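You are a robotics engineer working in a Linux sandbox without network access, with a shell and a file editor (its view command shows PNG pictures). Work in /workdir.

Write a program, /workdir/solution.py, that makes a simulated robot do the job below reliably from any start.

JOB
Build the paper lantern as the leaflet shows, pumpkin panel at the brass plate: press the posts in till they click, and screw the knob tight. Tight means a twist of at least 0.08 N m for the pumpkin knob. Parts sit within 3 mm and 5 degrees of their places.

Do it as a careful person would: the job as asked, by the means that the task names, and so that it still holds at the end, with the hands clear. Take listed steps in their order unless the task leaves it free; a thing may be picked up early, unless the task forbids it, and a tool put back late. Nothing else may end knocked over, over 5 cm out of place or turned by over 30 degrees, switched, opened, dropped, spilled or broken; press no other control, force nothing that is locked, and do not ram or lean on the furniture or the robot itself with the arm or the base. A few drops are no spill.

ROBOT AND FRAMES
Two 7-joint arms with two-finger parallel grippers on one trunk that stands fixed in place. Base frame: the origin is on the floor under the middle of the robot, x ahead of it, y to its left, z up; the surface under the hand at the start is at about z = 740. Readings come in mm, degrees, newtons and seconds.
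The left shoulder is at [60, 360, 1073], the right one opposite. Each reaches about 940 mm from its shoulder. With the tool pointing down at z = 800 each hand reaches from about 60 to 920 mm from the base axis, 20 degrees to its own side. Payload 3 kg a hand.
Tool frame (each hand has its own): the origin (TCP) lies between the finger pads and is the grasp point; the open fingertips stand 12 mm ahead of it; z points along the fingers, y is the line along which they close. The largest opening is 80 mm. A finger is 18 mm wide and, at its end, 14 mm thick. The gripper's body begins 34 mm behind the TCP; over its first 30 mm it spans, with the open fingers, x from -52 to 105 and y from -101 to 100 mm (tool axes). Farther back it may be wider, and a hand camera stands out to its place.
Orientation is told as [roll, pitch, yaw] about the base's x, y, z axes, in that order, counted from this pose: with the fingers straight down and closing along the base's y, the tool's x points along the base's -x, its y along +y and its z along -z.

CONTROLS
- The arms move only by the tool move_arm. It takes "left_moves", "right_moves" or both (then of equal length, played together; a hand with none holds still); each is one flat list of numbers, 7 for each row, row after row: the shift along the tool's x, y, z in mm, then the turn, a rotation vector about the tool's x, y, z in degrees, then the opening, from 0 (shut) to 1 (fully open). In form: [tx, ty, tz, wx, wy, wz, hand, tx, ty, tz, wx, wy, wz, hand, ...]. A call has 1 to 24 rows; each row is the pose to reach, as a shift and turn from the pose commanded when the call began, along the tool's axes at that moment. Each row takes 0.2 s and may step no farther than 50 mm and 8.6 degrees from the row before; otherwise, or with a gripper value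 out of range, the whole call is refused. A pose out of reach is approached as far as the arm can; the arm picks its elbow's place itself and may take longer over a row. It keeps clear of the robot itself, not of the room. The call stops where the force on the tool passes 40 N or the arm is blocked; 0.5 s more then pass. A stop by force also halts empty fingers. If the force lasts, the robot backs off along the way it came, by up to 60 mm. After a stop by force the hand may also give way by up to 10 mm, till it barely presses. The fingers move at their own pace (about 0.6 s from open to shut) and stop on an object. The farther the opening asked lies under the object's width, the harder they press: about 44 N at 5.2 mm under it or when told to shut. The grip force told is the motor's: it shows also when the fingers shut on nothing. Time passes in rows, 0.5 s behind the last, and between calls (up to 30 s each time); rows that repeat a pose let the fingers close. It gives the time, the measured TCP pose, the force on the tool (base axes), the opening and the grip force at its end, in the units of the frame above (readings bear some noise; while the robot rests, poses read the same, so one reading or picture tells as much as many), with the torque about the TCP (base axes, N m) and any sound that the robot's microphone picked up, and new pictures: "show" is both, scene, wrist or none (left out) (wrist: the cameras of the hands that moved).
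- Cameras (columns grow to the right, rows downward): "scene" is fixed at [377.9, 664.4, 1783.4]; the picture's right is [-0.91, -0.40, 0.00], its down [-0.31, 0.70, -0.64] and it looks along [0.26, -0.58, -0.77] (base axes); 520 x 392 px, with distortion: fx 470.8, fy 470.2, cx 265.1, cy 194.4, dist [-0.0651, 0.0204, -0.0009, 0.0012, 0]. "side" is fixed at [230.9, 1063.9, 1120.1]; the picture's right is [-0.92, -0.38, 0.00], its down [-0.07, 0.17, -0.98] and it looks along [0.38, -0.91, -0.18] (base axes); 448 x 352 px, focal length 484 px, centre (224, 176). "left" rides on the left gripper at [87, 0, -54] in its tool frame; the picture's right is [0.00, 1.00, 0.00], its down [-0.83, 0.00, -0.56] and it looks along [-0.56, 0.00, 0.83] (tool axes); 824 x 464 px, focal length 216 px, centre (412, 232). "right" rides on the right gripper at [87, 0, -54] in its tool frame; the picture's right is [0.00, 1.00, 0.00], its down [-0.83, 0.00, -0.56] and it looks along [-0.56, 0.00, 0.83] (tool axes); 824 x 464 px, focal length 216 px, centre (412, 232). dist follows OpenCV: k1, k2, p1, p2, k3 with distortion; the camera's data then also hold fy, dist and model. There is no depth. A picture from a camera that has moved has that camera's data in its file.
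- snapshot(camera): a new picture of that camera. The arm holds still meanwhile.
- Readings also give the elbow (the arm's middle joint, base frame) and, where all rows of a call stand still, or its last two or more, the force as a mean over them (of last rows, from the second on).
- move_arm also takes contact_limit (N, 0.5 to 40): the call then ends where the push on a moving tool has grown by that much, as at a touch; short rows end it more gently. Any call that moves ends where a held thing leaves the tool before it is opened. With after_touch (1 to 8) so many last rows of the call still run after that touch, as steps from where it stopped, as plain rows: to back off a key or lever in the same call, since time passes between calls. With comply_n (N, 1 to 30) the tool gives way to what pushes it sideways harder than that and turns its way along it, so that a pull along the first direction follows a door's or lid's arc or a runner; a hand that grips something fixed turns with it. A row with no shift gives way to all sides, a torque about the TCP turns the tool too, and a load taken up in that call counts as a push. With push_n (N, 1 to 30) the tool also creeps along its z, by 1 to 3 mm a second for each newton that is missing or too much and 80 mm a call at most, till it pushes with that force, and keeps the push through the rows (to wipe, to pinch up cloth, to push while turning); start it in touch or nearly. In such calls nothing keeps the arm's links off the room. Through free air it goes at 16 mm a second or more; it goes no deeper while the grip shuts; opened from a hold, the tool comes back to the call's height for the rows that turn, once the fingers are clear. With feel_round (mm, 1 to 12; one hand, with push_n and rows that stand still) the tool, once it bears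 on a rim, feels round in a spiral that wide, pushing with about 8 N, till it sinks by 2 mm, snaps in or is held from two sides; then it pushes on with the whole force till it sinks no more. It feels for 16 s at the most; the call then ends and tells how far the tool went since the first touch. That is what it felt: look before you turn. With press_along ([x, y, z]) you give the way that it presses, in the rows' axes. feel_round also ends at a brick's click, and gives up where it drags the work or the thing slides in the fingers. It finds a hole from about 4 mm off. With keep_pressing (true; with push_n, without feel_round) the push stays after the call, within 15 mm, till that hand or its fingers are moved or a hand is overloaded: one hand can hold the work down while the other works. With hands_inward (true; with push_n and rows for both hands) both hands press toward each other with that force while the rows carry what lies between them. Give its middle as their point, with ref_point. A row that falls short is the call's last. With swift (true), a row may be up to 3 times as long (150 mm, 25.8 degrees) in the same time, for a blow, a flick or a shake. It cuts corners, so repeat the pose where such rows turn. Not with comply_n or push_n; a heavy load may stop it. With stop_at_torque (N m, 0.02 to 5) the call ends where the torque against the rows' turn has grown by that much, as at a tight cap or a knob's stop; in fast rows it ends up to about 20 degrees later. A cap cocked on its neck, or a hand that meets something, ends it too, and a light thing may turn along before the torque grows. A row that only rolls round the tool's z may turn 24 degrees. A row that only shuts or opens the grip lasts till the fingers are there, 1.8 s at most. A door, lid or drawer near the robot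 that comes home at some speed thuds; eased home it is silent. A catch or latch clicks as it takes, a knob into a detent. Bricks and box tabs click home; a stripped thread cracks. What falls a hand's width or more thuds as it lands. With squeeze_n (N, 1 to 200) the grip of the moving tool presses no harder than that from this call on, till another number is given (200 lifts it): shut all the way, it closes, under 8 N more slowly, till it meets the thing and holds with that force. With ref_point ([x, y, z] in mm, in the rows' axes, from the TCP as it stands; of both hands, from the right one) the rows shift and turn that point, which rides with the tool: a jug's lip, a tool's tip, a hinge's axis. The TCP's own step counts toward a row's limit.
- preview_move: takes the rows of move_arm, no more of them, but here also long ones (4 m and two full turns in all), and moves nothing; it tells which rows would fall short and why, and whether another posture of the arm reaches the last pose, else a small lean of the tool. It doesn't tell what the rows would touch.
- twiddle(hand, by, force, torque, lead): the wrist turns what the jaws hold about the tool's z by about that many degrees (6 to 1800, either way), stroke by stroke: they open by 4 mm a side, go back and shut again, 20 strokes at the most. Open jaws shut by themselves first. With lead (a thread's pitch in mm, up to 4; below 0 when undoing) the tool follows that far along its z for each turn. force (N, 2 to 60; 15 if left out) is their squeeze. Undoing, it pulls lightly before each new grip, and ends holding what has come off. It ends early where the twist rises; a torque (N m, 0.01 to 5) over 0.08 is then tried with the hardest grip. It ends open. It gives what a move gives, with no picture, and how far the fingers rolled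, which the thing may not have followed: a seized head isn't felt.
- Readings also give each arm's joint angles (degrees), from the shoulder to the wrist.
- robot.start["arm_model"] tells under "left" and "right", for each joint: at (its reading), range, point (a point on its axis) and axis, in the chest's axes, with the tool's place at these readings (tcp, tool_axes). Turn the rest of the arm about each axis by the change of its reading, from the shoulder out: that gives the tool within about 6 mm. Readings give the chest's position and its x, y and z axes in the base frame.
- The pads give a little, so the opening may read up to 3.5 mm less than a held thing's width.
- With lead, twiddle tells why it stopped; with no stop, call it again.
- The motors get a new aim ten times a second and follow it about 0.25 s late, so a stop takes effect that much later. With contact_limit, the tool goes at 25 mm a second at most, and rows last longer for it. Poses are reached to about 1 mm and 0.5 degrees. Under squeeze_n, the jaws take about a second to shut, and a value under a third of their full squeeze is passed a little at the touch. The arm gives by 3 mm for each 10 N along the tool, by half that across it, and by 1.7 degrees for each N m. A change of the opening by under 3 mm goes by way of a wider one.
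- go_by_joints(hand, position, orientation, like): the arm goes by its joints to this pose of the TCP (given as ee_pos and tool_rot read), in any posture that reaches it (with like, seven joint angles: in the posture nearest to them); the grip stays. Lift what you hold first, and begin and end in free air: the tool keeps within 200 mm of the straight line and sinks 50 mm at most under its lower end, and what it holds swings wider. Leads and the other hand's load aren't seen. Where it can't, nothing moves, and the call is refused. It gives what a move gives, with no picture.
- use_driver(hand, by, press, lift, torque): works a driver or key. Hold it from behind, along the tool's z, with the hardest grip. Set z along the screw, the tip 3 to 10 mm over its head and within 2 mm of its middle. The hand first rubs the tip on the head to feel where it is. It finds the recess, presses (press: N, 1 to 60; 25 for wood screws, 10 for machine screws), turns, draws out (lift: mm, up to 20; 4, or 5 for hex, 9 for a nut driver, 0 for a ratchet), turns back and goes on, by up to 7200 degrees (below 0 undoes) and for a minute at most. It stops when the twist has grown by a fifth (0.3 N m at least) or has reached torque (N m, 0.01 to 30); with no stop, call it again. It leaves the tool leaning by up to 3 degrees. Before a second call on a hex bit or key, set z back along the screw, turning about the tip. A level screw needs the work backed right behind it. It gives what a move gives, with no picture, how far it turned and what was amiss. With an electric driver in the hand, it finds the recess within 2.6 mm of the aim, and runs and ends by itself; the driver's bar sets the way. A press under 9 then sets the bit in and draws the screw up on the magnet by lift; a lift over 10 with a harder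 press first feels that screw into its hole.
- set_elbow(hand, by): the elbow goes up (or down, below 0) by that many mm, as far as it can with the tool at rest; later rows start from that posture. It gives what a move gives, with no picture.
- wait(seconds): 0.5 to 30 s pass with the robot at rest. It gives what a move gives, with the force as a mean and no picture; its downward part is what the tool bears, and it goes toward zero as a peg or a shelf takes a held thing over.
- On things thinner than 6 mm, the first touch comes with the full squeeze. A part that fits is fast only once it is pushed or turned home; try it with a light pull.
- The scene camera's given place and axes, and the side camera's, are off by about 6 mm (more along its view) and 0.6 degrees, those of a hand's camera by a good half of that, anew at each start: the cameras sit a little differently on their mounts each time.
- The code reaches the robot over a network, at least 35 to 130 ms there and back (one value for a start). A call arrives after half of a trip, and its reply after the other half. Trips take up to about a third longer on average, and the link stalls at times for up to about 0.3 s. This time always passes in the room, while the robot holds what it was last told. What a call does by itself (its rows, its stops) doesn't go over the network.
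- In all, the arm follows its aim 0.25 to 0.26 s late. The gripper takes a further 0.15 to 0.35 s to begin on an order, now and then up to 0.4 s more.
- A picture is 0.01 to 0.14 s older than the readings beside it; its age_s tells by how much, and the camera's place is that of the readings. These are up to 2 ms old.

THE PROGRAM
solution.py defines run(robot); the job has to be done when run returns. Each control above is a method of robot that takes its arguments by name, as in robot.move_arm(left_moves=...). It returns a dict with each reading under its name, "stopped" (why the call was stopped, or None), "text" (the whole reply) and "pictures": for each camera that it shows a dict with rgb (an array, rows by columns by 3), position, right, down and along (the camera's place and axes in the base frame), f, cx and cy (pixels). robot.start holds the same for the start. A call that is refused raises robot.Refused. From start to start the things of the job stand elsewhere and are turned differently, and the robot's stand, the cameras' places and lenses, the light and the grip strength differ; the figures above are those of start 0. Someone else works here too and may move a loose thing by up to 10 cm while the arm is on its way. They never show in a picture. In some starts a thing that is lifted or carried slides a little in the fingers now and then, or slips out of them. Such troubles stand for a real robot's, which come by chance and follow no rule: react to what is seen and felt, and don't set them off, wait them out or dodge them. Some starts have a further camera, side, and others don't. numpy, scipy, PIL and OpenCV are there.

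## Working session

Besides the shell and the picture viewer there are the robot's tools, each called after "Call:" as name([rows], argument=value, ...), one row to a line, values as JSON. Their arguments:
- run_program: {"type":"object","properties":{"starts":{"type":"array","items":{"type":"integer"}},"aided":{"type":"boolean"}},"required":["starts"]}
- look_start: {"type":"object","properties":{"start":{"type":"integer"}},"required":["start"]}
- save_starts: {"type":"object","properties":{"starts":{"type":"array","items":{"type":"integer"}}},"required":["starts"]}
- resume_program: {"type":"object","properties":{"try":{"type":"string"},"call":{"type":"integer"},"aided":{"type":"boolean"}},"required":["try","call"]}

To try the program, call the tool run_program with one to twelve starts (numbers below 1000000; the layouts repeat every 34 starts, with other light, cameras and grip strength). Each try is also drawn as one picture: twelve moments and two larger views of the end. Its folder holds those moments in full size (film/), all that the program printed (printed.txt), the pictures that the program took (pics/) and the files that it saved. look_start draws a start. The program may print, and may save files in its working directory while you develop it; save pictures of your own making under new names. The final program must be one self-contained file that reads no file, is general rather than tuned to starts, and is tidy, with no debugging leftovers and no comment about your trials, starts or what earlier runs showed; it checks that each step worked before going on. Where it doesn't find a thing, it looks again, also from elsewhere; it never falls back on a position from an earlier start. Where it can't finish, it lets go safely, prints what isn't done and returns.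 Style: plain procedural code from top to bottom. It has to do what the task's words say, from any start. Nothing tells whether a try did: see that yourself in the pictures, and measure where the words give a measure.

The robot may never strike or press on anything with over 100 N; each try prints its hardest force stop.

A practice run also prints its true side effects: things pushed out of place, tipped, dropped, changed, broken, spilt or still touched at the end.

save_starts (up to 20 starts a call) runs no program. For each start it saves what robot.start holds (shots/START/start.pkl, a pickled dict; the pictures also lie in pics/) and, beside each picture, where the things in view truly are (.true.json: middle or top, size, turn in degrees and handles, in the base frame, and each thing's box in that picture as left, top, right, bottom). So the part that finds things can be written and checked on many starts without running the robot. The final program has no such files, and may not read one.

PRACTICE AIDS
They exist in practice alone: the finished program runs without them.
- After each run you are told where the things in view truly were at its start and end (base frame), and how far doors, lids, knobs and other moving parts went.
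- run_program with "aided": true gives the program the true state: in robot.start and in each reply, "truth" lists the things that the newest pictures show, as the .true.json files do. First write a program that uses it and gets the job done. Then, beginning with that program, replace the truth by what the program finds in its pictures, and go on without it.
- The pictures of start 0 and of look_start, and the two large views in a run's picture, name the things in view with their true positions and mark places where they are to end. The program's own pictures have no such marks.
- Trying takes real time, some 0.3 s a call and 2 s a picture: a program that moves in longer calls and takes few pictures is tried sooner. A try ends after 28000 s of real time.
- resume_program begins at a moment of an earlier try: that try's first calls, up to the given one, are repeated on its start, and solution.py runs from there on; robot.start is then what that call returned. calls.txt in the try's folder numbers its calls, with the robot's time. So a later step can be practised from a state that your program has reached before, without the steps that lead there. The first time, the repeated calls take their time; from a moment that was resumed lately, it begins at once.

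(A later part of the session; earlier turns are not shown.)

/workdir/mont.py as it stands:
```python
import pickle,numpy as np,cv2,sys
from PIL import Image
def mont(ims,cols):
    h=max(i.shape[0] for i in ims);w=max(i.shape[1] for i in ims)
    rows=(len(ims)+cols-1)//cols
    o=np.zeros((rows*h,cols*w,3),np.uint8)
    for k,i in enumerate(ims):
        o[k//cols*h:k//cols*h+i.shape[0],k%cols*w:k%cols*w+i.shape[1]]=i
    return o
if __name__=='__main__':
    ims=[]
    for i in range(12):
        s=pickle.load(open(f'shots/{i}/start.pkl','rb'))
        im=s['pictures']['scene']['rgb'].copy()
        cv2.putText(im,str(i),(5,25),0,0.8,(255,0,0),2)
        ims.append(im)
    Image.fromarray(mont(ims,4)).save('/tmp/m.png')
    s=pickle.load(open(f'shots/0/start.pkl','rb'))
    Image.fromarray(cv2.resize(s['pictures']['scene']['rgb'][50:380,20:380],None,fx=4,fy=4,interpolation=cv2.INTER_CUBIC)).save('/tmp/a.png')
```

```bash
cd /workdir; cat src/a_geometry.py src/b_kit.py src/d_motion.py
```

```text
"""Builds the paper lantern: posts, tea light, four panels, roof and knob.

Every part is modelled as a few convex pieces. The same pieces serve to find the part in
the hand cameras' pictures, to measure its pose by its edges, and to keep the hands clear.
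Lengths are in mm, angles in degrees, and poses are 4 x 4 matrices in the base frame.
"""
import itertools

import cv2
import numpy as np
from scipy.ndimage import gaussian_filter1d, map_coordinates
from scipy.spatial import ConvexHull
from scipy.spatial.transform import Rotation


# ---------------------------------------------------------------- poses

def pose(position=(0, 0, 0), turn=(0, 0, 0)):
    """The pose with this position and this rotation vector."""
    matrix = np.eye(4)
    matrix[:3, :3] = Rotation.from_rotvec(turn, degrees=True).as_matrix()
    matrix[:3, 3] = position
    return matrix


def upright(x, y, z, yaw=0.0):
    return pose((x, y, z), (0, 0, yaw))


def shifted(matrix, x=0.0, y=0.0, z=0.0):
    return pose((x, y, z)) @ matrix


def turn_of(matrix):
    return Rotation.from_matrix(matrix[:3, :3]).as_rotvec(degrees=True)


def yaw_of(matrix):
    return np.degrees(np.arctan2(-matrix[0, 1], matrix[1, 1]))


def lean_of(matrix):
    return np.degrees(np.arccos(min(1.0, abs(matrix[2, 2]))))


def apart(a, b):
    """The level distance between two poses."""
    return np.linalg.norm(a[:2, 3] - b[:2, 3])


def carried(matrix, points):
    return np.asarray(points, float) @ matrix[:3, :3].T + matrix[:3, 3]


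inverse = np.linalg.inv


# ---------------------------------------------------------------- shapes

def piece(points, colour=None, inset=3.0, solid=True):
    """A convex piece. Its colour shows at least inset mm deep inside its outline."""
    points = np.array(points, float)
    planes = np.unique(ConvexHull(points).equations.round(5), axis=0) if solid else None
    return {"points": points, "planes": planes, "colour": colour, "inset": inset}


def corners(xs, ys, zs):
    return list(itertools.product(xs, ys, zs))


def lathed(profile, x=0.0, y=0.0, count=24):
    """Points on a round body, from its (radius, height) pairs."""
    angles = np.linspace(0, 2 * np.pi, count, endpoint=False)
    return [(x + r * np.cos(a), y + r * np.sin(a), z) for r, z in profile for a in angles]


def placed(shape, matrix):
    back = inverse(matrix)
    return [dict(p, points=carried(matrix, p["points"]),
                 planes=None if p["planes"] is None else p["planes"] @ back) for p in shape]


# ---------------------------------------------------------------- the kit and the hand

TABLE_Z = 740.0
MAT_Z = 746.0
MAT_HALF = np.array([150.0, 400.0])
FOOT_TOP = 16.0
SOCKETS = [(47.0, -47.0), (47.0, 47.0), (-47.0, -47.0), (-47.0, 47.0)]
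POST_SEAT = 6.0
POST_IN_RACK = 2.0
ROOF_SEAT = 126.0
KNOB_SEAT = 42.0
KNOB_PITCH = 1.0
LOOSE = ("tea light", "knob", "roof")

# Each shape has its origin in the middle of its underside. The foot's brass plate faces its -x,
# and a panel's front faces its -x.
FOOT = ([piece(lathed([(24.4, 21.9)]), "brass", 1.5, solid=False),
         piece(corners((-62, 62), (-62, 62), (0, 16)), "dark", 4.0),
         piece(corners((-62.7, -52.7), (-22.1, 22.1), (16,)), "brass", 0, solid=False)]
        + [piece(corners((x - 6.3, x + 6.3), (y - 6.3, y + 6.3), (16,)), "hole", 0, solid=False)
           for x, y in SOCKETS])
POST = [piece(corners((-8.9, 8.9), (-8.9, 8.9), (10.3, 118.4)) + corners((-7.7, 7.7), (-7.7, 7.7), (119.9,)), "dark"),
        piece(lathed([(2.7, 120.1), (2.7, 124.9), (1.6, 127.4)], count=12), "brass", 2.0)]
PANEL_POINTS = corners((-1.5, 1.5), (-41.2, 41.2), (3, 108.1)) + corners((-1.5, 1.5), (-37.3, 37.3), (0,))
HOLDER = [piece(corners((-8.5, 8.5), (-30, 30), (0, 20)))]
RACK = [piece(corners((-15, 15), (-31, 31), (-2, 9.3)))]
TEA_LIGHT = [piece(lathed([(19.1, 1.1), (19.1, 17.5)]), "white", 4.0),
             piece(lathed([(2, 17.5), (4, 26), (0.5, 37)], count=8))]
ROOF = [piece(corners((-40, 40), (-40, 40), (5.5,)), "purple", 4.0, solid=False),
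        piece(corners((-61.7, 61.7), (-61.7, 61.7), (0, 5)), "dark", 4.0),
        piece(corners((-38, 38), (-38, 38), (5,)) + corners((-16.5, 16.5), (-16.5, 16.5), (21,))),
        piece(corners((-16.5, 16.5), (-16.5, 16.5), (21, 42))),
        piece(lathed([(2.9, 42), (2.9, 49), (2, 51.2)], count=12), "brass", 0)]
KNOB = [piece(lathed([(14.8 * np.cos(a), 10.8 + 14.3 * np.sin(a)) for a in np.radians(range(-42, 37, 13))], count=16),
              "orange", 4.0),
        piece(lathed([(2.5, 19), (2, 28)], count=6))]
LEAFLET = [piece(corners((0,), (-210, 210), (0,)) + corners((172,), (-210, 210), (265,))
                 + corners((193,), (-200, 200), (0,)), "white", 8.0)]
# How a small thing may lean on the mat's edge.
LEANS = [pose((0, 0, 9)) @ pose(turn=(20 * np.cos(a), 20 * np.sin(a), 0)) @ pose((0, 0, -9))
         for a in np.radians(range(0, 360, 45))]

HAND_BODY = [piece(corners((-13, 13), (-101, 101), (-34,)) + corners((-31, 31), (-103, 103), (-95, -105))),
             piece(corners((-53, -28), (-15, 15), (-43, -79))),
             piece(corners((72, 108), (-15, 15), (-47, -81))),
             piece(corners((75,), (-5, 5), (-64, -74)) + corners((28,), (-5, 5), (-85, -95))),
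             piece(lathed([(45, -105), (45, -200)], count=12))]


def gripper_shape(opening):
    shape = list(HAND_BODY)
    for side in (-1, 1):
        near = opening / 2
        shape.append(piece(corners((-9, 9), (side * near, side * (near + 15)), (12.4, -10))))
        shape.append(piece(corners((-9, 9), (side * (near + 7), side * (near + 15)), (-8,))
                           + corners((-11, 11), (side * (near + 14), side * (near + 30)), (-26, -34))))
    return shape


def part(shape, **facts):
    """What is known of a part.

    To find it: the level it rests at, the yaws and leans to try, the stand it sits in, the spread
    of its pose, and the least match with a picture that counts. To grip it: the hands, the height
    of the grip, the width there, the yaws, tilts and slides of the hand that hold it well, and the
    swings it may make in the hand. To fit it: its seat in the lantern, the depth it goes in, the
    push that takes it there, and the leeway above the seat within which it is home.
    """
    return {"shape": shape, "level": MAT_Z, "yaws": (0,), "leans": [], "stand": [], "spread": (5, 5, 0, 0, 0, 5),
            "least_match": 0.7, "hands": ("right", "left"), "squeeze": 60, "grip_yaws": range(0, 360, 15),
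            "tilts": (0,), "slides": (0,), "asides": (0,), "swings": (0,), "push": 4, "leeway": 2.5,
            "has_front": False, **facts}


def post(x, y):
    return part(POST, level=MAT_Z + POST_IN_RACK, stand=RACK, spread=(4, 4, 0, 0.3, 0.3, 3), hands=("left", "right"),
                height=98, width=17.6, opening=40, grip_yaws=(0, 180), tilts=(0, 8, 16, -8, -16, 24),
                seat=upright(x, y, POST_SEAT), depth=10, push=12, leeway=1.0)


def panel(colour, side, hands):
    return part([piece(PANEL_POINTS, colour)], stand=HOLDER, spread=(4, 4, 0, 0, 0.5, 3), hands=hands,
                height=94, width=2.4, opening=25, grip_yaws=(90, -90), tilts=(0, 8, -8, 16, -16, 22, -22, 28, -28),
                slides=(0, 10, -10, 20, -20), seat=upright(0, 0, 0, side) @ upright(-47, 0, FOOT_TOP), depth=109,
                swings=range(-12, 13, 2), has_front=True)


def kit():
    """The parts in the order of the leaflet's steps."""
    return {"foot": part(FOOT, yaws=range(-45, 45, 15), height=29.4, width=46.1, opening=64, squeeze=30,
                         tilts=(0, 6, -6, 12, -12), least_match=0.55, has_front=True),
            **{f"post {number}": post(x, y) for number, (x, y) in enumerate(SOCKETS, 1)},
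            "tea light": part(TEA_LIGHT, level=MAT_Z - 2, spread=(5, 5, 4, 3, 3, 0), height=19.5, width=36.3,
                              opening=58, squeeze=30, asides=(0, 8, -8, 14, -14), seat=upright(0, 0, FOOT_TOP),
                              depth=6, leans=LEANS),
            "acorn panel": panel("red", -90, ("right", "left")),
            "leaf panel": panel("green", 180, ("left", "right")),
            "bat panel": panel("purple", 90, ("right", "left")),
            "pumpkin panel": panel("orange", 0, ("left", "right")),
            "roof": part(ROOF, yaws=range(-40, 50, 10), spread=(5, 5, 1, 0.5, 0.5, 5), height=36, width=33.8,
                         opening=55, grip_yaws=(0, 90, 180, 270), tilts=(0, 10, -10), asides=(0, 8, -8, 14, -14),
                         swings=range(-12, 13, 2), seat=upright(0, 0, ROOF_SEAT), depth=8, push=6),
            "knob": part(KNOB, spread=(5, 5, 2, 0, 0, 0), height=15.5, width=27.7, opening=50, squeeze=30,
                         asides=(0, 8, -8, 14, -14), seat=upright(0, 0, ROOF_SEAT + KNOB_SEAT), depth=9,
                         leeway=7.3)}


# ---------------------------------------------------------------- moving

SHOULDERS = {"left": np.array([60.0, 360.0, 1073.0]), "right": np.array([60.0, -360.0, 1073.0])}
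MIRROR = {"left": -1, "right": 1}
OTHER = {"left": "right", "right": "left"}
DOWN = np.diag([-1.0, 1.0, -1.0, 1.0])

link = {"robot": None, "reply": None, "sounds": ""}
aims, aim_weights, openings = {}, {}, {}


class Stuck(Exception):
    """The job can't go on."""


def pointing_down(x, y, z, yaw=0.0, tilt=0.0):
    """A tool pose. The tilt leans the hand toward its camera."""
    return upright(x, y, z, yaw) @ pose(turn=(0, -tilt, 0)) @ DOWN


def reading(hand, name):
    return np.array(link["reply"][f"{hand}_{name}"], float)


def tool_pose(hand):
    turn = Rotation.from_euler("xyz", reading(hand, "tool_rot"), degrees=True).as_rotvec(degrees=True)
    return pose(reading(hand, "ee_pos"), turn) @ DOWN


def take_aim(hand):
    """Takes the measured pose for the commanded one."""
    aims[hand], aim_weights[hand] = tool_pose(hand), 1


def command(control, **arguments):
    reply = link["reply"] = getattr(link["robot"], control)(**arguments)
    link["sounds"] += " ".join(line for line in reply["text"].splitlines() if line.startswith("heard"))
    return reply


def stance(hand, tool):
    """The tool's position, its lean about x and y, and its yaw counted within the wrist's range."""
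    axis = np.cross((0, 0, -1), tool[:3, 2])
    lean = axis / (np.linalg.norm(axis) + 1e-12) * lean_of(tool)
    middle = wrist_middle(hand, tool)
    yaw = (yaw_of(pose(turn=-lean) @ tool @ DOWN) - middle + 180) % 360 - 180 + middle
    return np.r_[tool[:3, 3], lean[:2], yaw]


def bearing(hand, where):
    x, y, _ = where[:3, 3] - SHOULDERS[hand]
    return np.degrees(np.arctan2(y, x))


def wrist_middle(hand, tool):
    """The yaw at which the wrist is in the middle of its range."""
    return bearing(hand, tool) + 45 * MIRROR[hand]


def spare_reach(hand, tool):
    wrist = tool[:3, 3] - 207 * tool[:3, 2] - SHOULDERS[hand]
    along = wrist @ tool[:3, 2]
    return 715 - np.hypot(along, np.sqrt(wrist @ wrist - along ** 2) - 88)


def can_reach(hand, tool):
    return spare_reach(hand, tool) > 0 and abs(stance(hand, tool)[5] - wrist_middle(hand, tool)) < 148


def drawn_in(hand, tool):
    """The pose, drawn toward the shoulder until it is within reach."""
    inward = SHOULDERS[hand][:2] - tool[:2, 3]
    for _ in range(3):
        tool = shifted(tool, *(inward / np.linalg.norm(inward) * max(0, -spare_reach(hand, tool))))
    return tool


def play(hand, poses, **options):
    """Sends the poses as rows, and keeps track of the commanded pose. True if all were reached."""
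    for first in range(0, len(poses), 20):
        part = poses[first:first + 20]
        steps = [inverse(aims[hand]) @ p for p in part]
        rows = [float(v) for s in steps for v in (*s[:3, 3], *turn_of(s), openings[hand] / 80)]
        reply = command("move_arm", **{hand + "_moves": rows}, **options)
        if reply["stopped"] or "out of reach" in reply["text"]:
            take_aim(hand)
            return False
        aims[hand] = part[-1]
        if np.linalg.norm(reading(hand, "ft_force")) < 2.5:
            aim_weights[hand] = min(aim_weights[hand] + 1, 8)
            miss = inverse(aims[hand]) @ tool_pose(hand)
            aims[hand] = aims[hand] @ pose(miss[:3, 3] / aim_weights[hand], turn_of(miss) / aim_weights[hand])
    return True


def move(hand, *way, step=45.0, turn=7.5, **options):
    """Goes through the poses in straight lines."""
    poses, start = [], stance(hand, aims[hand])
    for target in way:
        end = stance(hand, target)
        count = int(np.ceil(max(np.linalg.norm(end[:3] - start[:3]) / step, np.linalg.norm(end[3:] - start[3:]) / turn)))
        poses += [pose(v[:3], (v[3], v[4], 0)) @ upright(0, 0, 0, v[5]) @ DOWN
                  for v in np.linspace(start, end, count + 1)[1:]]
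        start = end
    return play(hand, poses, **options)


def elbow_swing(hand):
    """How far the elbow stands off the upright plane through the shoulder and the wrist."""
    wrist = aims[hand] @ pose((0, 0, -207))
    return abs(carried(upright(0, 0, 0, -bearing(hand, wrist)), reading(hand, "elbow") - SHOULDERS[hand])[1])


def set_opening(hand, opening, **options):
    openings[hand] = opening
    play(hand, [aims[hand]] * 5, **options)
    return float(reading(hand, "width"))


def look(hand):
    picture = link["robot"].snapshot(camera=hand)["pictures"][hand]
    return make_view(hand, picture, tool_pose(hand), float(reading(hand, "width")))
```

```bash
cd /workdir; cat src/e_finding.py src/f_planning.py; cat dev/wrap.py dev/ed.py
```

```text
# ---------------------------------------------------------------- finding

# Poses (x, y, z, yaw), counted from the mat's middle, from which the right hand's camera overlooks
# its side of the table. The left hand's are their mirror images.
LOOKOUTS = [(50, -330, 265, 90), (-150, -330, 285, 0), (-170, -130, 285, 0)]
FURTHER_LOOKOUTS = [(50, -200, 265, 0), (-130, -330, 265, 90), (-90, -80, 265, 130), (-200, -200, 265, -45)]
FIRST_LOOKOUTS = [(560, -130, 1030, 0), (480, -200, 1100, 0), (640, -250, 1050, 45)]
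RESTS = {"left": (430, 340, 1060), "right": (430, -340, 1060)}
REST_JOINTS = [0, -31, 0, 150, 0, 60, 0]
TABLE_SPAN = (210, 510)

things = {}


def body_of(name):
    return placed(things[name]["shape"], things[name]["pose"])


def scenery(*left_out):
    return [p for name, thing in things.items() if "pose" in thing and name not in left_out for p in body_of(name)]


def rest(hand):
    """Takes the hand out of the other's way, and its elbow back on top, away from the wall."""
    if apart(aims[hand], pose(RESTS[hand])) > 5 and travel(hand, pointing_down(*RESTS[hand])) and elbow_swing(hand) > 30:
        command("go_by_joints", hand=hand, position=list(RESTS[hand]), orientation=[0, 0, 0], like=REST_JOINTS)
        take_aim(hand)
        note("reset", hand, elbow_swing(hand), aims[hand], link["reply"][hand + "_joint angles"])


def travel(hand, target):
    """Takes the hand, and what it holds, to the target, over the top of everything on the table."""
    if apart(target, pose(RESTS[hand])) > 5:
        rest(OTHER[hand])
    if apart(aims[hand], target) > 12 or np.linalg.norm(turn_of(inverse(aims[hand]) @ target)) > 6:
        held = [name for name, thing in things.items() if thing.get("hand") == hand]
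        load = [p for name in held for p in placed(things[name]["shape"], things[name]["held"])]
        points = np.vstack([p["points"] for p in gripper_shape(80) + load])
        hang = max(-(points @ tool[2, :3]).min() for tool in (aims[hand], target)) + (35 if held else 15)
        level = max([MAT_Z + 130] + [p["points"][:, 2].max() for p in scenery("leaflet", *held)]) + hang
        if not move(hand, *[drawn_in(hand, shifted(t, z=max(0, level - t[2, 3]))) for t in (aims[hand], target)]):
            return False
        if elbow_swing(hand) > 75:
            command("set_elbow", hand=hand, by=150)
            take_aim(hand)
            note("elbow", hand, elbow_swing(hand), reading(hand, "elbow"))
    return move(hand, target)


def look_from(hand, tool):
    travel(hand, drawn_in(hand, tool))
    return look(hand)


def overlook(hand, spots):
    side = MIRROR[hand]
    return [look_from(hand, things["mat"]["pose"] @ pointing_down(x, side * y, z, side * yaw)) for x, y, z, yaw in spots]


def fit_edges(name, views, start):
    """The pose near the start that suits the views best, and the share of the outline that fits."""
    thing = things[name]
    shape, others = thing["shape"] + thing["stand"], scenery(name)
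    fits = [refine(views, shape, others, start, thing["spread"], (8, 5, 3, 2, 1.5))]
    if fits[0][1] < 0.85:
        fits += [refine(views, shape, others, start @ lean, thing["spread"], (8, 5, 3, 2, 1.5)) for lean in thing["leans"]]
    return max(fits, key=lambda item: item[1])


def best_pose(name, views, centre, span):
    """The pose of the thing on which the two clearest views agree, or None."""
    thing = things[name]
    shape, others = thing["shape"] + thing["stand"], scenery(name)
    starts, found = [], []
    for view in views:
        for score, start in search(view, shape, others, centre, span, thing["yaws"])[:2]:
            if score > thing["least_match"] - 0.2 and all(apart(start, other) > 8 for other in starts):
                starts.append(start)
    for start in starts:
        where, share = fit_edges(name, views, start)
        scores = sorted(match(view, placed(shape, where), others)[0] for view in views)[-2:]
        note("candidate", name, where, share, scores)
        if share > 0.3 and scores[-1] > thing["least_match"] and scores[0] > thing["least_match"] - 0.15:
            found.append((sum(scores) + share, where))
    return max(found, key=lambda item: item[0])[1] if found else None


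def find(name, views=()):
    """Searches the whole table for the thing, with more views from elsewhere until it shows."""
    thing = things[name]
    thing.pop("pose", None)
    views = list(views)
    for spots in ([] if views else LOOKOUTS, FURTHER_LOOKOUTS):
        views += overlook("right", spots) + overlook("left", spots)
        where = best_pose(name, views, upright(*things["mat"]["pose"][:2, 3], thing["level"]), TABLE_SPAN)
        if where is not None:
            thing["pose"] = where
            return
    raise Stuck(f"the {name} is not to be found")


def measure(name, view):
    """Measures the thing from close by, also if it has been moved. False if it is not near."""
    thing = things[name]
    where, share = fit_edges(name, [view], thing["pose"])
    score = match(view, placed(thing["shape"], where), scenery(name))[0]
    note("measure", name, where, share, score)
    if share < 0.5 or (share < 0.7 and score < 0.5):
        where = best_pose(name, [view], upright(*thing["pose"][:2, 3], thing["level"], yaw_of(thing["pose"])), (130, 130))
    if where is not None:
        thing["pose"] = where
    return where is not None


def turn_plate_forward(views):
    """Of the foot's four sides, the one that isn't dark has the brass plate."""
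    plate = corners((-60, -57, -55), (-15, -5, 5, 15), (FOOT_TOP,))
    things["foot"]["pose"] = min((things["foot"]["pose"] @ upright(0, 0, 0, yaw) for yaw in (0, 90, 180, 270)),
                                 key=lambda side: sum(colour_at(v, "dark", carried(side, plate)).sum() for v in views))


def calibrate(hand, wide_views):
    """Finds how the hand's camera sits on its mount, from views all round the foot."""
    for _ in range(3):
        foot = things["foot"]["pose"]
        views = [look_from(hand, upright(*foot[:2, 3], MAT_Z, bearing(hand, foot) + MIRROR[hand] * yaw)
                           @ pointing_down(-short, 0, z))
                 for yaw, short, z in ((-70, 20, 165), (0, 10, 235), (0, 60, 165), (110, 20, 165))]
        mounts[hand] = CAMERA_MOUNT.copy()
        where, share = refine(views + wide_views, FOOT, [], foot, (10, 10, 0, 0, 0, 5), (12, 8, 5, 3, 2, 1.5, 1.5),
                              calibrate=True)
        shares = [refine([view], FOOT, [], where, (0.2, 0.2, 0, 0, 0, 0.1), (1.5,))[1] for view in views + wide_views]
        note("calibrate", hand, where, share, shares, inverse(CAMERA_MOUNT) @ mounts[hand])
        if min(shares[:4]) > 0.45:
            things["foot"]["pose"] = where
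            turn_plate_forward(views)
            note("plate", things["foot"]["pose"])
            return
        wide_views = overlook(hand, LOOKOUTS)
        find("foot", wide_views)
    raise Stuck(f"the {hand} camera's views of the foot don't agree")


def find_mat(views):
    """The pose of the cutting mat, from the ground that shows its colour, or None."""
    xs, ys = np.arange(400, 1050, 3.0), np.arange(-700, 700, 3.0)
    ground = np.stack([*np.meshgrid(xs, ys, indexing="ij"), np.full((len(xs), len(ys)), MAT_Z)], axis=-1)
    green = np.any([colour_at(view, "mat", ground) for view in views], axis=0).astype(np.uint8)
    green = cv2.morphologyEx(green, cv2.MORPH_OPEN, np.ones((7, 7)))
    if not green.any():
        return None
    _, patches = cv2.connectedComponents(cv2.dilate(green, np.ones((11, 11))))
    largest = (green > 0) & (patches == np.bincount(patches[green > 0]).argmax())
    middle, size, angle = cv2.minAreaRect(ground[largest][:, :2].astype(np.float32))
    note("mat", middle, size, angle)
    return upright(*middle, MAT_Z, (angle + 45) % 90 - 45) if np.allclose(sorted(size), 2 * MAT_HALF, atol=50) else None


def survey():
    """Calibrates both cameras and finds the mat, the leaflet and every part."""
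    views = []
    for spot in FIRST_LOOKOUTS:
        views.append(look_from("right", pointing_down(*spot)))
        mat = find_mat(views)
        if mat is not None:
            break
    else:
        raise Stuck("the mat is not to be found")
    things.update(kit(), mat=part([], pose=mat), stands=part([], pose=np.eye(4)))
    views = overlook("right", LOOKOUTS)
    find("foot", views)
    calibrate("right", views)
    views += overlook("left", LOOKOUTS)
    calibrate("left", views[len(LOOKOUTS):])
    closer = find_mat(views)
    things["mat"]["pose"] = mat = mat if closer is None else closer
    leaflets = [item for view in views for item in search(view, LEAFLET, [], mat @ upright(200, 0, -6), (90, 330))[:1]]
    if leaflets:
        things["leaflet"] = part(LEAFLET, pose=max(leaflets, key=lambda item: item[0])[1])
        note("leaflet", things["leaflet"]["pose"], [s for s, _ in leaflets])
    for name in sorted(list(kit())[1:], key=lambda name: -np.ptp(things[name]["shape"][0]["points"], axis=0).sum()):
        find(name, views)
        note("found", name, things[name]["pose"])
        things["stands"]["shape"] += placed(things[name]["stand"], things[name]["pose"])
        things[name]["stand"] = []
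    posts = [name for name in things if name.startswith("post")]
    for name, where in zip(posts, sorted((things[name]["pose"] for name in posts), key=lambda p: p[1, 3])):
        things[name]["pose"] = where


# ---------------------------------------------------------------- planning

def surface_points(shape, spacing=6.0):
    points = []
    for p in shape:
        for a, b, c in p["points"][ConvexHull(p["points"]).simplices]:
            count = int(max(np.linalg.norm([a - b, b - c, c - a], axis=1)) / spacing) + 1
            points += [a + (i * (b - a) + j * (c - a)) / count for i in range(count + 1) for j in range(count + 1 - i)]
    points = np.array(points)
    return points[np.unique((points / (0.7 * spacing)).round(), axis=0, return_index=True)[1]]


BODY_POINTS = surface_points(HAND_BODY)
FINGER_POINTS = surface_points(gripper_shape(0)[-2:], 4.0)


def clearance(points, pieces, limit=20.0):
    """How far the points stay from the pieces, up to the limit."""
    low, high = points.min(axis=0) - limit, points.max(axis=0) + limit
    for p in pieces:
        if p["planes"] is not None and (p["points"].max(axis=0) > low).all() and (p["points"].min(axis=0) < high).all():
            limit = min(limit, (points @ p["planes"][:, :3].T + p["planes"][:, 3]).max(axis=1).min())
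    return limit


def comes_down_clear(tool, opening, others, own, margin):
    """Whether the hand can come straight down to this pose round the own pieces, clear of all else."""
    finger = FINGER_POINTS + (0, opening / 2, 0)
    fingers, body = carried(tool, np.vstack([finger, finger * (1, -1, 1)])), carried(tool, BODY_POINTS)
    return body[:, 2].min() > MAT_Z + margin and all(
        clearance(fingers + (0, 0, up), others, margin) >= margin
        and clearance(body + (0, 0, up), others + own, margin) >= margin for up in (0, 20, 45, 75, 105))


def grips(thing, tilts):
    """The ways to grip the thing, the plainest first: (hand, yaw, tool pose in the thing's frame, aside)."""
    def oddness(way):
        hand, yaw, tilt, slide, aside = way
        turned = abs((yaw_of(thing["pose"]) + yaw + 180) % 360 - 180)
        return 40 * thing["hands"].index(hand) + abs(tilt) + abs(slide) / 2 + abs(aside) + turned / 40

    for hand, yaw, tilt, slide, aside in sorted(itertools.product(
            thing["hands"], thing["grip_yaws"], tilts, thing["slides"], thing["asides"]), key=oddness):
        yield hand, yaw, upright(0, 0, thing["height"], yaw) @ pointing_down(slide, 0, 0, 0, tilt), aside


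def plan_grip(name, goal, tilts=None):
    """A grip with which a hand can both take the thing and put it at the goal, or None."""
    thing = things[name]
    others = scenery(name)

    def works(hand, where, grip, opening, rise):
        return (can_reach(hand, where @ grip) and can_reach(hand, shifted(where @ grip, z=rise))
                and comes_down_clear(where @ grip, opening, others, placed(thing["shape"], where), margin))

    for margin in (9.0, 4.0, 2.0):
        for hand, yaw, grip, aside in grips(thing, tilts or thing["tilts"]):
            opening = min(80, thing["opening"] + 2 * abs(aside))
            if works(hand, thing["pose"], grip @ pose((0, aside, 0)), opening, 50):
                for turn in (0,) if thing["has_front"] else (-yaw, 90 - yaw, -90 - yaw, 180 - yaw):
                    if works(hand, goal @ upright(0, 0, 3, turn), grip, thing["opening"], thing.get("depth", 0) + 30):
                        note("plan", name, hand, yaw, stance(hand, thing["pose"] @ grip), aside, turn, margin)
                        return {"hand": hand, "grip": grip, "aside": aside, "opening": opening, "turn": turn}
    return None


def mat_spots(border, step):
    mat, half = things["mat"]["pose"], MAT_HALF - border
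    return [mat @ upright(x, y, 0) for x in np.arange(-half[0], half[0], step) for y in np.arange(-half[1], half[1], step)]


def in_the_way(name, where, spot):
    """Whether the loose thing, standing there, would hinder the foot's move to the spot or the work there."""
    radius = np.linalg.norm(things[name]["shape"][0]["points"][:, :2], axis=1).max() + (30 if name == "roof" else 0)
    track = np.linspace(things["foot"]["pose"][:2, 3], spot[:2, 3], 12)
    return abs(track - where[:2, 3]).max(axis=1).min() < 72 + radius or apart(where, spot) < 115 + 0.7 * radius


def choose_spot():
    """Where on the mat to build: near the foot, with room, and where both hands reach every side."""
    fixed = [thing["pose"] for name, thing in things.items() if "post" in name or "panel" in name]

    def drawback(spot):
        reach = min(spare_reach("left", spot @ pointing_down(47, 0, 240)), spare_reach("right", spot @ pointing_down(0, 47, 240)))
        return (apart(spot, things["foot"]["pose"]) + 30 * max(0, 4 - reach)
                + 100 * sum(in_the_way(name, things[name]["pose"], spot) for name in LOOSE))

    return min((spot for spot in mat_spots(70, 6.0) if min(apart(spot, other) for other in fixed) > 112), key=drawback)


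def parking_spots(name, spot):
    """Free places on the mat for a loose thing, the roomiest first."""
    others = [p["points"][:, :2] for p in scenery(name, "leaflet")]
    border = 90 if name == "roof" else 30

    def merit(where):
        room = min(np.linalg.norm(np.clip(where[:2, 3], p.min(axis=0), p.max(axis=0)) - where[:2, 3]) for p in others)
        return min(room, border + 60) + 0.3 * min(apart(where, spot), 180) - 0.05 * apart(where, things[name]["pose"])

    return sorted((where for where in mat_spots(border, 15.0) if not in_the_way(name, where, spot)
                   and spare_reach("right", where @ pointing_down(0, 0, 20)) > 10), key=merit, reverse=True)[:3]


# ================================================================ DEV ONLY
import pickle, time, traceback, sys
np.set_printoptions(precision=2, suppress=True, linewidth=250)
_dev = {"n": 0, "truth": {}, "t0": time.time(), "calls": 0, "quiet": False}
def _f(x):
    if isinstance(x, np.ndarray) and x.shape == (4, 4): return f"<{x[0,3]:.1f} {x[1,3]:.1f} {x[2,3]:.1f}|" + " ".join(f"{v:.1f}" for v in turn_of(x)) + ">"
    if isinstance(x, (float, np.floating)): return f"{x:.2f}"
    if isinstance(x, (list, tuple)): return "[" + " ".join(_f(v) for v in x) + "]"
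    return str(x)
def _log(*a):
    with open("log.txt", "a") as f: print(*a, file=f)
def note(*a):
    line = " ".join([f"{link['reply']['time_s']:.0f}s c{_dev['calls']} p{_dev['n']-1}"] + [_f(x) for x in a]); _log(line)
    if str(a[0]).isupper(): _dev.setdefault("events", []).append(" ".join(line.split()[1:6]))
class _Robot:
    def __init__(s, r): s.r = r; s.start = r.start; s.Refused = r.Refused
    def __getattr__(s, k):
        f = getattr(s.r, k)
        def g(**kw):
            r = f(**kw); _dev["calls"] += 1
            for l in r["text"].split("\n"):
                key = l.split(":")[0]
                if k != "snapshot" and not key.startswith(("left_", "right_", "chest", "time_s", "left joints", "right joints", "stops so", "strokes")) and "changed by as much" not in l: _log("      >>", l[:260])
            if k == "snapshot":
                h = kw["camera"]; d = dict(r["pictures"][h]); d["truth"] = r.get("truth"); d["hand"] = h
                d["reading"] = {a: b for a, b in link["reply"].items() if a != "pictures"}
                d["things"] = things; d["mounts"] = mounts; d["rgb"] = cv2.imencode(".png", d["rgb"])[1]
                pickle.dump(d, open(f"p{_dev['n']}.pkl", "wb")); _dev["n"] += 1
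                for t in r.get("truth") or []:
                    if "board" in t["name"] or "leaflet" in t["name"]: continue
                    now = (tuple(t["centre"]), t["yaw"], t["tilt"]); old = _dev["truth"].setdefault(t["name"], [])
                    if not any(np.linalg.norm(np.subtract(now[0], o[0])) < 1.1 and abs(now[1] - o[1]) < 1.1 and abs(now[2] - o[2]) < 1.1 for o in old[-12:]):
                        old.append(now); _log(f"      TRUE p{_dev['n']-1}", t["name"], *now)
            return r
        return g
_run = run
def run(robot):
    try: _run(_Robot(robot))
    except Exception: traceback.print_exc(file=sys.stdout)
    print("; ".join(_dev.get("events", []))[:600])
    print("real", round(time.time() - _dev["t0"]), "cpu", round(time.process_time()), "calls", _dev["calls"])
def sub(f,a,b):
    f='/workdir/src/'+[x for x in __import__('os').listdir('/workdir/src') if x.startswith(f)][0]
    s=open(f).read(); assert s.count(a)==1,(f,a,s.count(a)); open(f,'w').write(s.replace(a,b))
def redefine(f,name,text):
    import re,os
    f='/workdir/src/'+[x for x in os.listdir('/workdir/src') if x.startswith(f)][0]
    s=open(f).read(); m=re.search(r'^def %s\(.*?(?=\n\n\n|\Z)'%name,s,re.S|re.M); assert m,name
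    tail=s[m.end():]
    open(f,'w').write(s[:m.start()]+text.strip('\n')+(tail if tail else '\n'))
```

```bash
cd /workdir; cat src/c_vision.py; cat dev/off.py
```

```text
# ---------------------------------------------------------------- seeing

# Where a hand camera sits by design: its right, down and viewing axes and its place, in the tool frame.
CAMERA_PITCH = np.radians(34.25)
CAMERA_MOUNT = np.array([[0, -np.cos(CAMERA_PITCH), -np.sin(CAMERA_PITCH), 87],
                         [1, 0, 0, 0],
                         [0, -np.sin(CAMERA_PITCH), np.cos(CAMERA_PITCH), -54],
                         [0, 0, 0, 1]])
MAT_RGB = np.array([125.0, 180.0, 152.0])
# For each colour: weights on red, green and blue that grow toward the inside of such a piece.
CONTRAST = {"dark": (-0.33, -0.34, -0.33), "hole": (-0.66, -0.68, -0.66), "brass": (0.7, 0.3, -1.0),
            "purple": (0.2, -1.0, 0.8), "white": (0.3, 0.0, 0.7), "orange": (1.0, -0.4, -0.6),
            "red": (0.6, -0.8, -0.2), "green": (0.0, 0.8, -1.0)}
# The colours that have no edges inside a piece, other than by shading.
PLAIN_COLOURS = ("purple", "orange", "red", "green")

mounts = {"left": CAMERA_MOUNT.copy(), "right": CAMERA_MOUNT.copy()}
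gains = {}


def white_balance(rgb):
    """The gain on each channel that gives the cutting mat its known colour."""
    r, g, b = rgb.reshape(-1, 3).astype(float).T
    greenish = (g > 1.15 * r) & (b > 0.65 * g) & (b < 1.15 * g) & (g > 50) & (g < 250)
    if greenish.sum() < 3000:
        return None
    return MAT_RGB / np.median(np.c_[r, g, b][greenish], axis=0)


def colour_masks(rgb):
    hue, sat, val = cv2.split(cv2.cvtColor(cv2.GaussianBlur(rgb, (0, 0), 0.7), cv2.COLOR_RGB2HSV))
    return {"dark": (val < 115) & (sat < 0.3 + 8 / (val + 1)),
            "brass": (hue > 30) & (hue < 70) & (sat > 0.5),
            "purple": (hue > 250) & (hue < 305) & (sat > 0.33),
            "white": (sat < 0.17) & (val > 135),
            "orange": (hue > 10) & (hue < 34) & (sat > 0.56),
            "red": ((hue > 340) | (hue < 10)) & (sat > 0.5),
            "green": (hue > 70) & (hue < 112) & (sat > 0.42),
            "mat": (hue > 120) & (hue < 185) & (sat > 0.14)}


def make_view(hand, picture, tool, opening):
    gain = white_balance(picture["rgb"])
    if gain is not None:
        gains[hand] = gain
    rgb = (picture["rgb"] * gains.get(hand, np.ones(3))).astype(np.float32)
    return {"hand": hand, "tool": tool, "rgb": rgb, "masks": colour_masks(rgb), "f": picture["f"],
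            "centre": np.array([picture["cx"], picture["cy"]]) - 0.5,
            "fingers": placed(gripper_shape(opening), tool)}


def camera_of(view):
    return view["tool"] @ mounts[view["hand"]]


def project(view, points, camera=None):
    local = carried(inverse(camera_of(view) if camera is None else camera), points)
    return local[..., :2] / np.maximum(local[..., 2:], 1e-3) * view["f"] + view["centre"]


def in_picture(view, pixels, border=4):
    height, width = view["rgb"].shape[:2]
    return np.all((pixels > border) & (pixels < np.array([width, height]) - 1 - border), axis=-1)


def blocked(eye, points, pieces, margin):
    """Which of the points lie behind one of the pieces, each grown by the margin."""
    result = np.zeros(len(points), bool)
    for p in pieces:
        if p["planes"] is None:
            continue
        normals, offsets = p["planes"][:, :3], p["planes"][:, 3] - margin
        start = normals @ eye + offsets
        facing = start > 0
        if facing.any():
            end = points @ normals.T + offsets
            near = np.flatnonzero((end[:, facing] < 0).all(axis=1))
            if len(near):
                crossing = start / (start - end[near] + 1e-12)
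                leave = np.where((end[near] > 0) & ~facing, crossing, 1.0).min(axis=1)
                result[near] |= crossing[:, facing].max(axis=1) < leave
    return result


def outlines(view, shape, others, spacing=4.0):
    """The visible outline of each coloured piece: (piece, points, outward normals in the
    picture, outward steps of 1 mm in space, number of points on the whole outline)."""
    camera = camera_of(view)
    eye = camera[:3, 3]
    found = []
    for p in shape:
        if p["colour"] is None or ((p["points"] - eye) @ camera[:3, 2]).min() < 10:
            continue
        pixels = project(view, p["points"])
        order = cv2.convexHull(pixels.astype(np.float32), returnPoints=False)[:, 0]
        ring, flat = p["points"][order], pixels[order]
        sides = np.roll(flat, -1, axis=0) - flat
        lengths = np.linalg.norm(sides, axis=1) + 1e-9
        ends = np.cumsum(lengths)
        along = np.linspace(0, ends[-1], int(np.clip(ends[-1] / spacing, 12, 240)), endpoint=False) + 0.5
        if len(ring) < 10:
            short = (lengths > 2.5) & (lengths < 3 * spacing)
            along = np.concatenate([along] + [ends[short] - share * lengths[short] for share in (0.35, 0.5, 0.65)])
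        side = np.minimum(np.searchsorted(ends, along), len(ends) - 1)
        part = (1 - (ends[side] - along) / lengths[side])[:, None]
        points = ring[side] * (1 - part) + np.roll(ring, -1, axis=0)[side] * part
        normals = np.c_[sides[side, 1], -sides[side, 0]] / lengths[side, None]
        outward = normals @ camera[:3, :2].T
        keep = in_picture(view, project(view, points)) & ~blocked(eye, points, view["fingers"], 1.5)
        keep &= ~blocked(eye, points, shape, -0.3) & ~blocked(eye, points, others, 0.5)
        alike = [q for q in shape + others if q["colour"] == p["colour"] and q is not p]
        keep &= ~blocked(eye, eye + 3 * (points + 1.5 * outward - eye), alike, 0.0)
        if keep.any():
            found.append((p, points[keep], normals[keep], outward[keep], len(points)))
    return found


def colour_at(view, colour, points):
    pixels = project(view, points)
    inside = in_picture(view, pixels, 0)
    columns, rows = np.moveaxis(np.where(inside[..., None], pixels, 0).round().astype(int), -1, 0)
    return view["masks"][colour][rows, columns] & inside


def match(view, shape, others, shifts=np.zeros((1, 3))):
    """For each shift of the shape, how much of its outline parts its colour from another.
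    A shape that is mostly hidden scores low."""
    total, weight, whole = np.zeros(len(shifts)), 0.0, 0.0
    for p, points, _, outward, count in outlines(view, shape, others, spacing=7.0):
        if p["inset"] > 0:
            inner = colour_at(view, p["colour"], points - p["inset"] * outward + shifts[:, None])
            outer = colour_at(view, p["colour"], points + 4.5 * outward + shifts[:, None])
            total += np.sqrt(len(points)) * (inner & ~outer).mean(axis=1)
            weight += np.sqrt(len(points))
            whole += np.sqrt(count)
    return total / max(weight, 0.7 * whole, 3.0)


def search(view, shape, others, centre, span, yaws=(0,), tile=60.0, step=3.0):
    """Likely poses of the shape within span of the centre pose, as (score, pose), the best first."""
    offsets = np.arange(-tile / 2, tile / 2, step)
    shifts = np.array([(x, y, 0.0) for x in offsets for y in offsets])

    def best_near(start):
        scores = match(view, placed(shape, start), others, shifts)
        return scores.max(), shifted(start, *np.median(shifts[scores >= scores.max() - 0.02], axis=0))

    def distinct(candidates):
        kept = []
        for score, where in sorted(candidates, key=lambda item: -item[0]):
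            if all(apart(where, other) > 35 for _, other in kept):
                kept.append((score, where))
        return kept[:6]

    counts = np.ceil(np.asarray(span) / tile - 0.5).astype(int)
    tiles = [shifted(centre, i * tile, j * tile) for i, j in itertools.product(*(range(-n, n + 1) for n in counts))]
    found = distinct(best_near(middle) for middle in tiles if colour_at(
        view, shape[0]["colour"], carried(middle, shape[0]["points"])[:, None] + shifts[::3]).any())
    return distinct(best_near(where @ upright(0, 0, 0, yaw)) for _, where in found for yaw in yaws)


def edges_near(view, colour, pixels, normals, reach):
    """The nearest edge of this colour along each normal: (offsets in pixels, contrasts)."""
    key = "contrast " + colour
    if key not in view:
        view[key] = view["rgb"] @ np.array(CONTRAST[colour], np.float32)
    steps = np.arange(-reach - 2, reach + 2.01, 0.25)
    tangents = np.c_[-normals[:, 1], normals[:, 0]]
    profile = 0
    for aside in (-1.0, 0.0, 1.0):
        line = pixels[:, None] + normals[:, None] * steps[:, None] + aside * tangents[:, None]
        profile = profile + map_coordinates(view[key], [line[..., 1], line[..., 0]], order=1, mode="nearest") / 3
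    slope = -8 * gaussian_filter1d(profile, 2.4, axis=1, order=1, mode="nearest")
    peaks = (slope[:, 1:-1] >= slope[:, :-2]) & (slope[:, 1:-1] > slope[:, 2:]) & (abs(steps[1:-1]) <= reach)
    merit = np.where(peaks, slope[:, 1:-1] * np.exp(-0.5 * (steps[1:-1] / reach) ** 2), 0)
    best, rows = merit.argmax(axis=1) + 1, np.arange(len(pixels))
    before, top, after = slope[rows, best - 1], slope[rows, best], slope[rows, best + 1]
    fraction = np.clip(0.5 * (before - after) / np.minimum(before - 2 * top + after, -1e-6), -1, 1)
    offsets = steps[best] + 0.25 * fraction
    found = merit.max(axis=1) > 0
    if colour in PLAIN_COLOURS:
        beyond = pixels + normals * (offsets[:, None] + 3)
        found &= ~map_coordinates(view["masks"][colour], beyond.T[::-1], order=0)
    return offsets, np.where(found, top, 0)


def balanced_mean(values, normals):
    """The mean over an outline, in which its upright and its level stretches count alike."""
    return np.mean(values @ normals ** 2 / (np.sum(normals ** 2, axis=0) + 1e-9))


def edge_share(view, shape, others):
    """How well the outline of each piece lies on edges in the picture, from 0 to 1."""
    shares = [0.0]
    for p, points, normals, _, _ in outlines(view, shape, others):
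        offsets, contrast = edges_near(view, p["colour"], project(view, points), normals, 3)
        shares.append(balanced_mean(np.clip((contrast - 8) / 25, 0, 1) * np.exp(-(offsets / 2) ** 2), normals))
    return np.sum(shares) / max(1, len(shares) - 1)


def refine(views, shape, others, start, spread, reaches=(5, 3, 2, 1.5), calibrate=False):
    """Fits the shape's edges to the views, from the start pose. The spread tells how far the pose
    may be off: shifts along and turns about its own axes. With calibrate, the camera's mount is
    fitted too. Returns the pose and the share of the outline that fits."""
    hand, before = views[0]["hand"], dict(mounts)
    spread = np.r_[spread, (4, 4, 4, 0.6, 0.6, 0.6) if calibrate else np.zeros(6)]
    free = np.flatnonzero(spread)
    change = np.zeros(12)

    def misses(values):
        where, askew = start @ pose(values[:3], values[3:6]), pose(values[6:9], values[9:])
        return np.concatenate([
            ((project(view, carried(where, points), view["tool"] @ before[view["hand"]] @ askew) - seen) * normals).sum(1)
            for view, points, normals, seen, _ in marks])

    share = 0.0
    for reach in reaches:
        where = start @ pose(change[:3], change[3:6])
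        marks, leeway = [], []
        for view in views:
            for p, points, normals, outward, _ in outlines(view, placed(shape, where), others):
                pixels = project(view, points)
                leeway += list(np.linalg.norm(project(view, points + 0.6 * outward) - pixels, axis=1).clip(min=1))
                offsets, contrast = edges_near(view, p["colour"], pixels, normals, reach)
                marks.append((view, carried(inverse(where), points), normals, pixels + normals * offsets[:, None],
                              np.clip((contrast - 8) / 25, 0, 1)))
        if not marks:
            return start, 0.0
        trust = np.concatenate([mark[4] for mark in marks])
        for _ in range(4):
            miss = misses(change)
            slopes = np.stack([(misses(change + 0.01 * np.eye(12)[i]) - miss) / 0.01 for i in free], axis=1)
            weights = trust / (1 + (miss / (0.3 * reach)) ** 2) ** 2
            prior = 1 / spread[free] ** 2
            change[free] -= np.linalg.solve(slopes.T @ (weights[:, None] * slopes) + np.diag(prior),
                                            slopes.T @ (weights * miss) + prior * change[free])
        share = balanced_mean((abs(misses(change)) < leeway) & (trust > 0), np.vstack([mark[2] for mark in marks]))
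        mounts[hand] = before[hand] @ pose(change[6:9], change[9:])
    return start @ pose(change[:3], change[3:6]), share
import os;os.environ['OMP_NUM_THREADS']=os.environ['OPENBLAS_NUM_THREADS']='1'
import sys,pickle,numpy as np,cv2
sys.path[:0]=['/workdir','/workdir/dev']
from mont import mont
from PIL import Image
np.set_printoptions(precision=2,suppress=True,linewidth=200)
for f in ('a_geometry','b_kit','c_vision','d_motion','e_finding','f_planning','g_job'): exec(open(f'/workdir/src/{f}.py').read())
DOWN=np.diag([-1.,1,-1,1])
def tool_of(r,h):
    M=np.eye(4); M[:3,:3]=Rotation.from_euler('xyz',r[h+'_tool_rot'],degrees=True).as_matrix(); M=M@DOWN; M[:3,3]=r[h+'_ee_pos']; return M
def L(n,h):
    p=pickle.load(open(f'/workdir/runs/{n}.pkl','rb')); r=p['reading']
    v=make_view(h,p,tool_of(r,h),r[h+'_width']); v['truth']=p['truth']; return v
def fmt(M): return f"{M[:3,3].round(2)} rot {turn_of(M).round(2)}"
def overlay(v,shape,others=[],sc=4,pad=15,gamma=.7,whole=False,label=None):
    o=outlines(v,shape,others)
    uv=np.vstack([project(v,x[1]) for x in o]) if o else np.array([[0,0],[820,460.]])
    x0,y0=np.maximum(uv.min(0)-pad,0).astype(int);x1,y1=(uv.max(0)+pad).astype(int)
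    if whole: x0,y0,x1,y1=0,0,824,464
    if sc>10: sc=min(8,sc/max(x1-x0,y1-y0))
    im=cv2.resize((255*(np.clip(v['rgb'][y0:y1,x0:x1],0,255)/255.)**gamma).astype(np.uint8),None,fx=sc,fy=sc,interpolation=cv2.INTER_CUBIC)
    for p,P,n,*_ in o:
        px=project(v,P); off,c=edges_near(v,p['colour'],px,n,1.5)
        for (u,w),a,b in zip(px,off,c): cv2.circle(im,(int((u-x0+.5)*sc),int((w-y0+.5)*sc)),1,(0,255,255) if abs(a)<.6 and b>8 else (255,0,0),-1)
    if label: cv2.putText(im,str(label),(5,20),0,0.6,(255,0,255),2)
    return im
def show(ims,cols,f='/tmp/a.png'): Image.fromarray(mont(ims,cols)).save(f)
def fitdims(items,x0,free,reaches=(3,2,1.5,1.5),cal=None):
    """items(x)-> list of (view,shape_world,others); finite-difference on the outline points"""
    from scipy.optimize import least_squares
    x=dict(x0)
    for reach in reaches:
        marks=[]
        for k,(v,shape,others) in enumerate(items(x)):
            for p,P,n,*_ in outlines(v,shape,others):
                px=project(v,P); off,c=edges_near(v,p['colour'],px,n,reach); ok=c>12
                idx=[i for i,q in enumerate(shape) if q is p][0]
                # express P as blend of two vertices
                V=p['points']; order=cv2.convexHull(project(v,V).astype(np.float32),returnPoints=False)[:,0]
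                A=V[order];B=np.roll(A,-1,0); d=B-A
                t=np.clip(((P[:,None]-A)*d).sum(2)/((d*d).sum(1)+1e-9),0,1); e=np.linalg.norm(A+t[...,None]*d-P[:,None],axis=2); j=e.argmin(1)
                marks.append((k,idx,order[j][ok],np.roll(order,-1)[j][ok],t[np.arange(len(j)),j][ok][:,None],n[ok],(px+n*off[:,None])[ok]))
        def res(val):
            y=dict(x);y.update(zip(free,val)); it=items(y); o=[]
            for k,idx,a,b,t,n,q in marks:
                V=it[k][1][idx]['points']; o.append(((project(it[k][0],V[a]*(1-t)+V[b]*t)-q)*n).sum(1))
            o.append([(y[k]-x0[k])*0.03 for k in free])
            return np.concatenate(o)
        r=least_squares(res,[x[k] for k in free],loss='cauchy',f_scale=reach*.25,diff_step=None,x_scale=1,max_nfev=8); x.update(zip(free,r.x))
    items(x)
    print('n',len(r.fun),'med',np.median(abs(r.fun)).round(3),'inl',(abs(r.fun)<.6).mean().round(2),{k:round(float(x[k]),2) for k in free})
    return x
import json
def SV(i,h):
    s=pickle.load(open(f'/workdir/shots/{i}/start.pkl','rb'))
    v=make_view(h,s['pictures'][h],tool_of(s,h),80)
    v['truth']=json.load(open(f'/workdir/shots/{i}/pics/000_{h}.true.json'))['things']
    return v
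def u8(v): return np.clip(v['rgb'],0,255).astype(np.uint8)
def maskpic(v):
    o=np.full(v['rgb'].shape,128,np.uint8)
    for k,c in (('mat',(100,170,140)),('dark',(0,0,0)),('white',(255,255,255)),('brass',(255,255,0)),('orange',(255,128,0)),('red',(255,0,0)),('green',(0,255,0)),('purple',(160,0,255))): o[v['masks'][k]]=c
    return o
import glob
def _f(x):
    if isinstance(x, np.ndarray) and x.shape == (4, 4): return f"<{x[0,3]:.1f} {x[1,3]:.1f} {x[2,3]:.1f}|" + " ".join(f"{v:.1f}" for v in turn_of(x)) + ">"
    if isinstance(x, (float, np.floating)): return f"{x:.2f}"
    if isinstance(x, (list, tuple)): return "[" + " ".join(_f(v) for v in x) + "]"
    return str(x)
def note(*a): print(*[_f(x) for x in a])
def raw(run,n):
    d=f'/workdir/runs/{run[0]:03d}_start{run[1]}' if isinstance(run,tuple) else glob.glob(f'/workdir/runs/{run:03d}_*')[0]
    return pickle.load(open(d+f'/p{n}.pkl','rb'))
def P(run,n,state=False):
    p=raw(run,n); p['rgb']=cv2.imdecode(p['rgb'],1); r=p['reading']; h=p['hand']
    v=make_view(h,p,tool_of(r,h),r[h+'_width']); v['truth']=p['truth']; v['reading']=r; v['n']=n
    if state: things.clear(); things.update(p['things']); mounts.update(p['mounts'])
    return v
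def pics(run,ns,cols=2,crop=None,sc=1,gamma=.8):
    ims=[]
    for n in ns:
        im=(255*(u8(P(run,n))/255.)**gamma).astype(np.uint8)
        if crop: im=im[crop[1]:crop[3],crop[0]:crop[2]]
        im=cv2.resize(im,None,fx=sc,fy=sc,interpolation=cv2.INTER_CUBIC); cv2.putText(im,str(n),(5,20),0,0.7,(255,0,0),2); ims.append(im)
    show(ims,cols)
ff=_f
```

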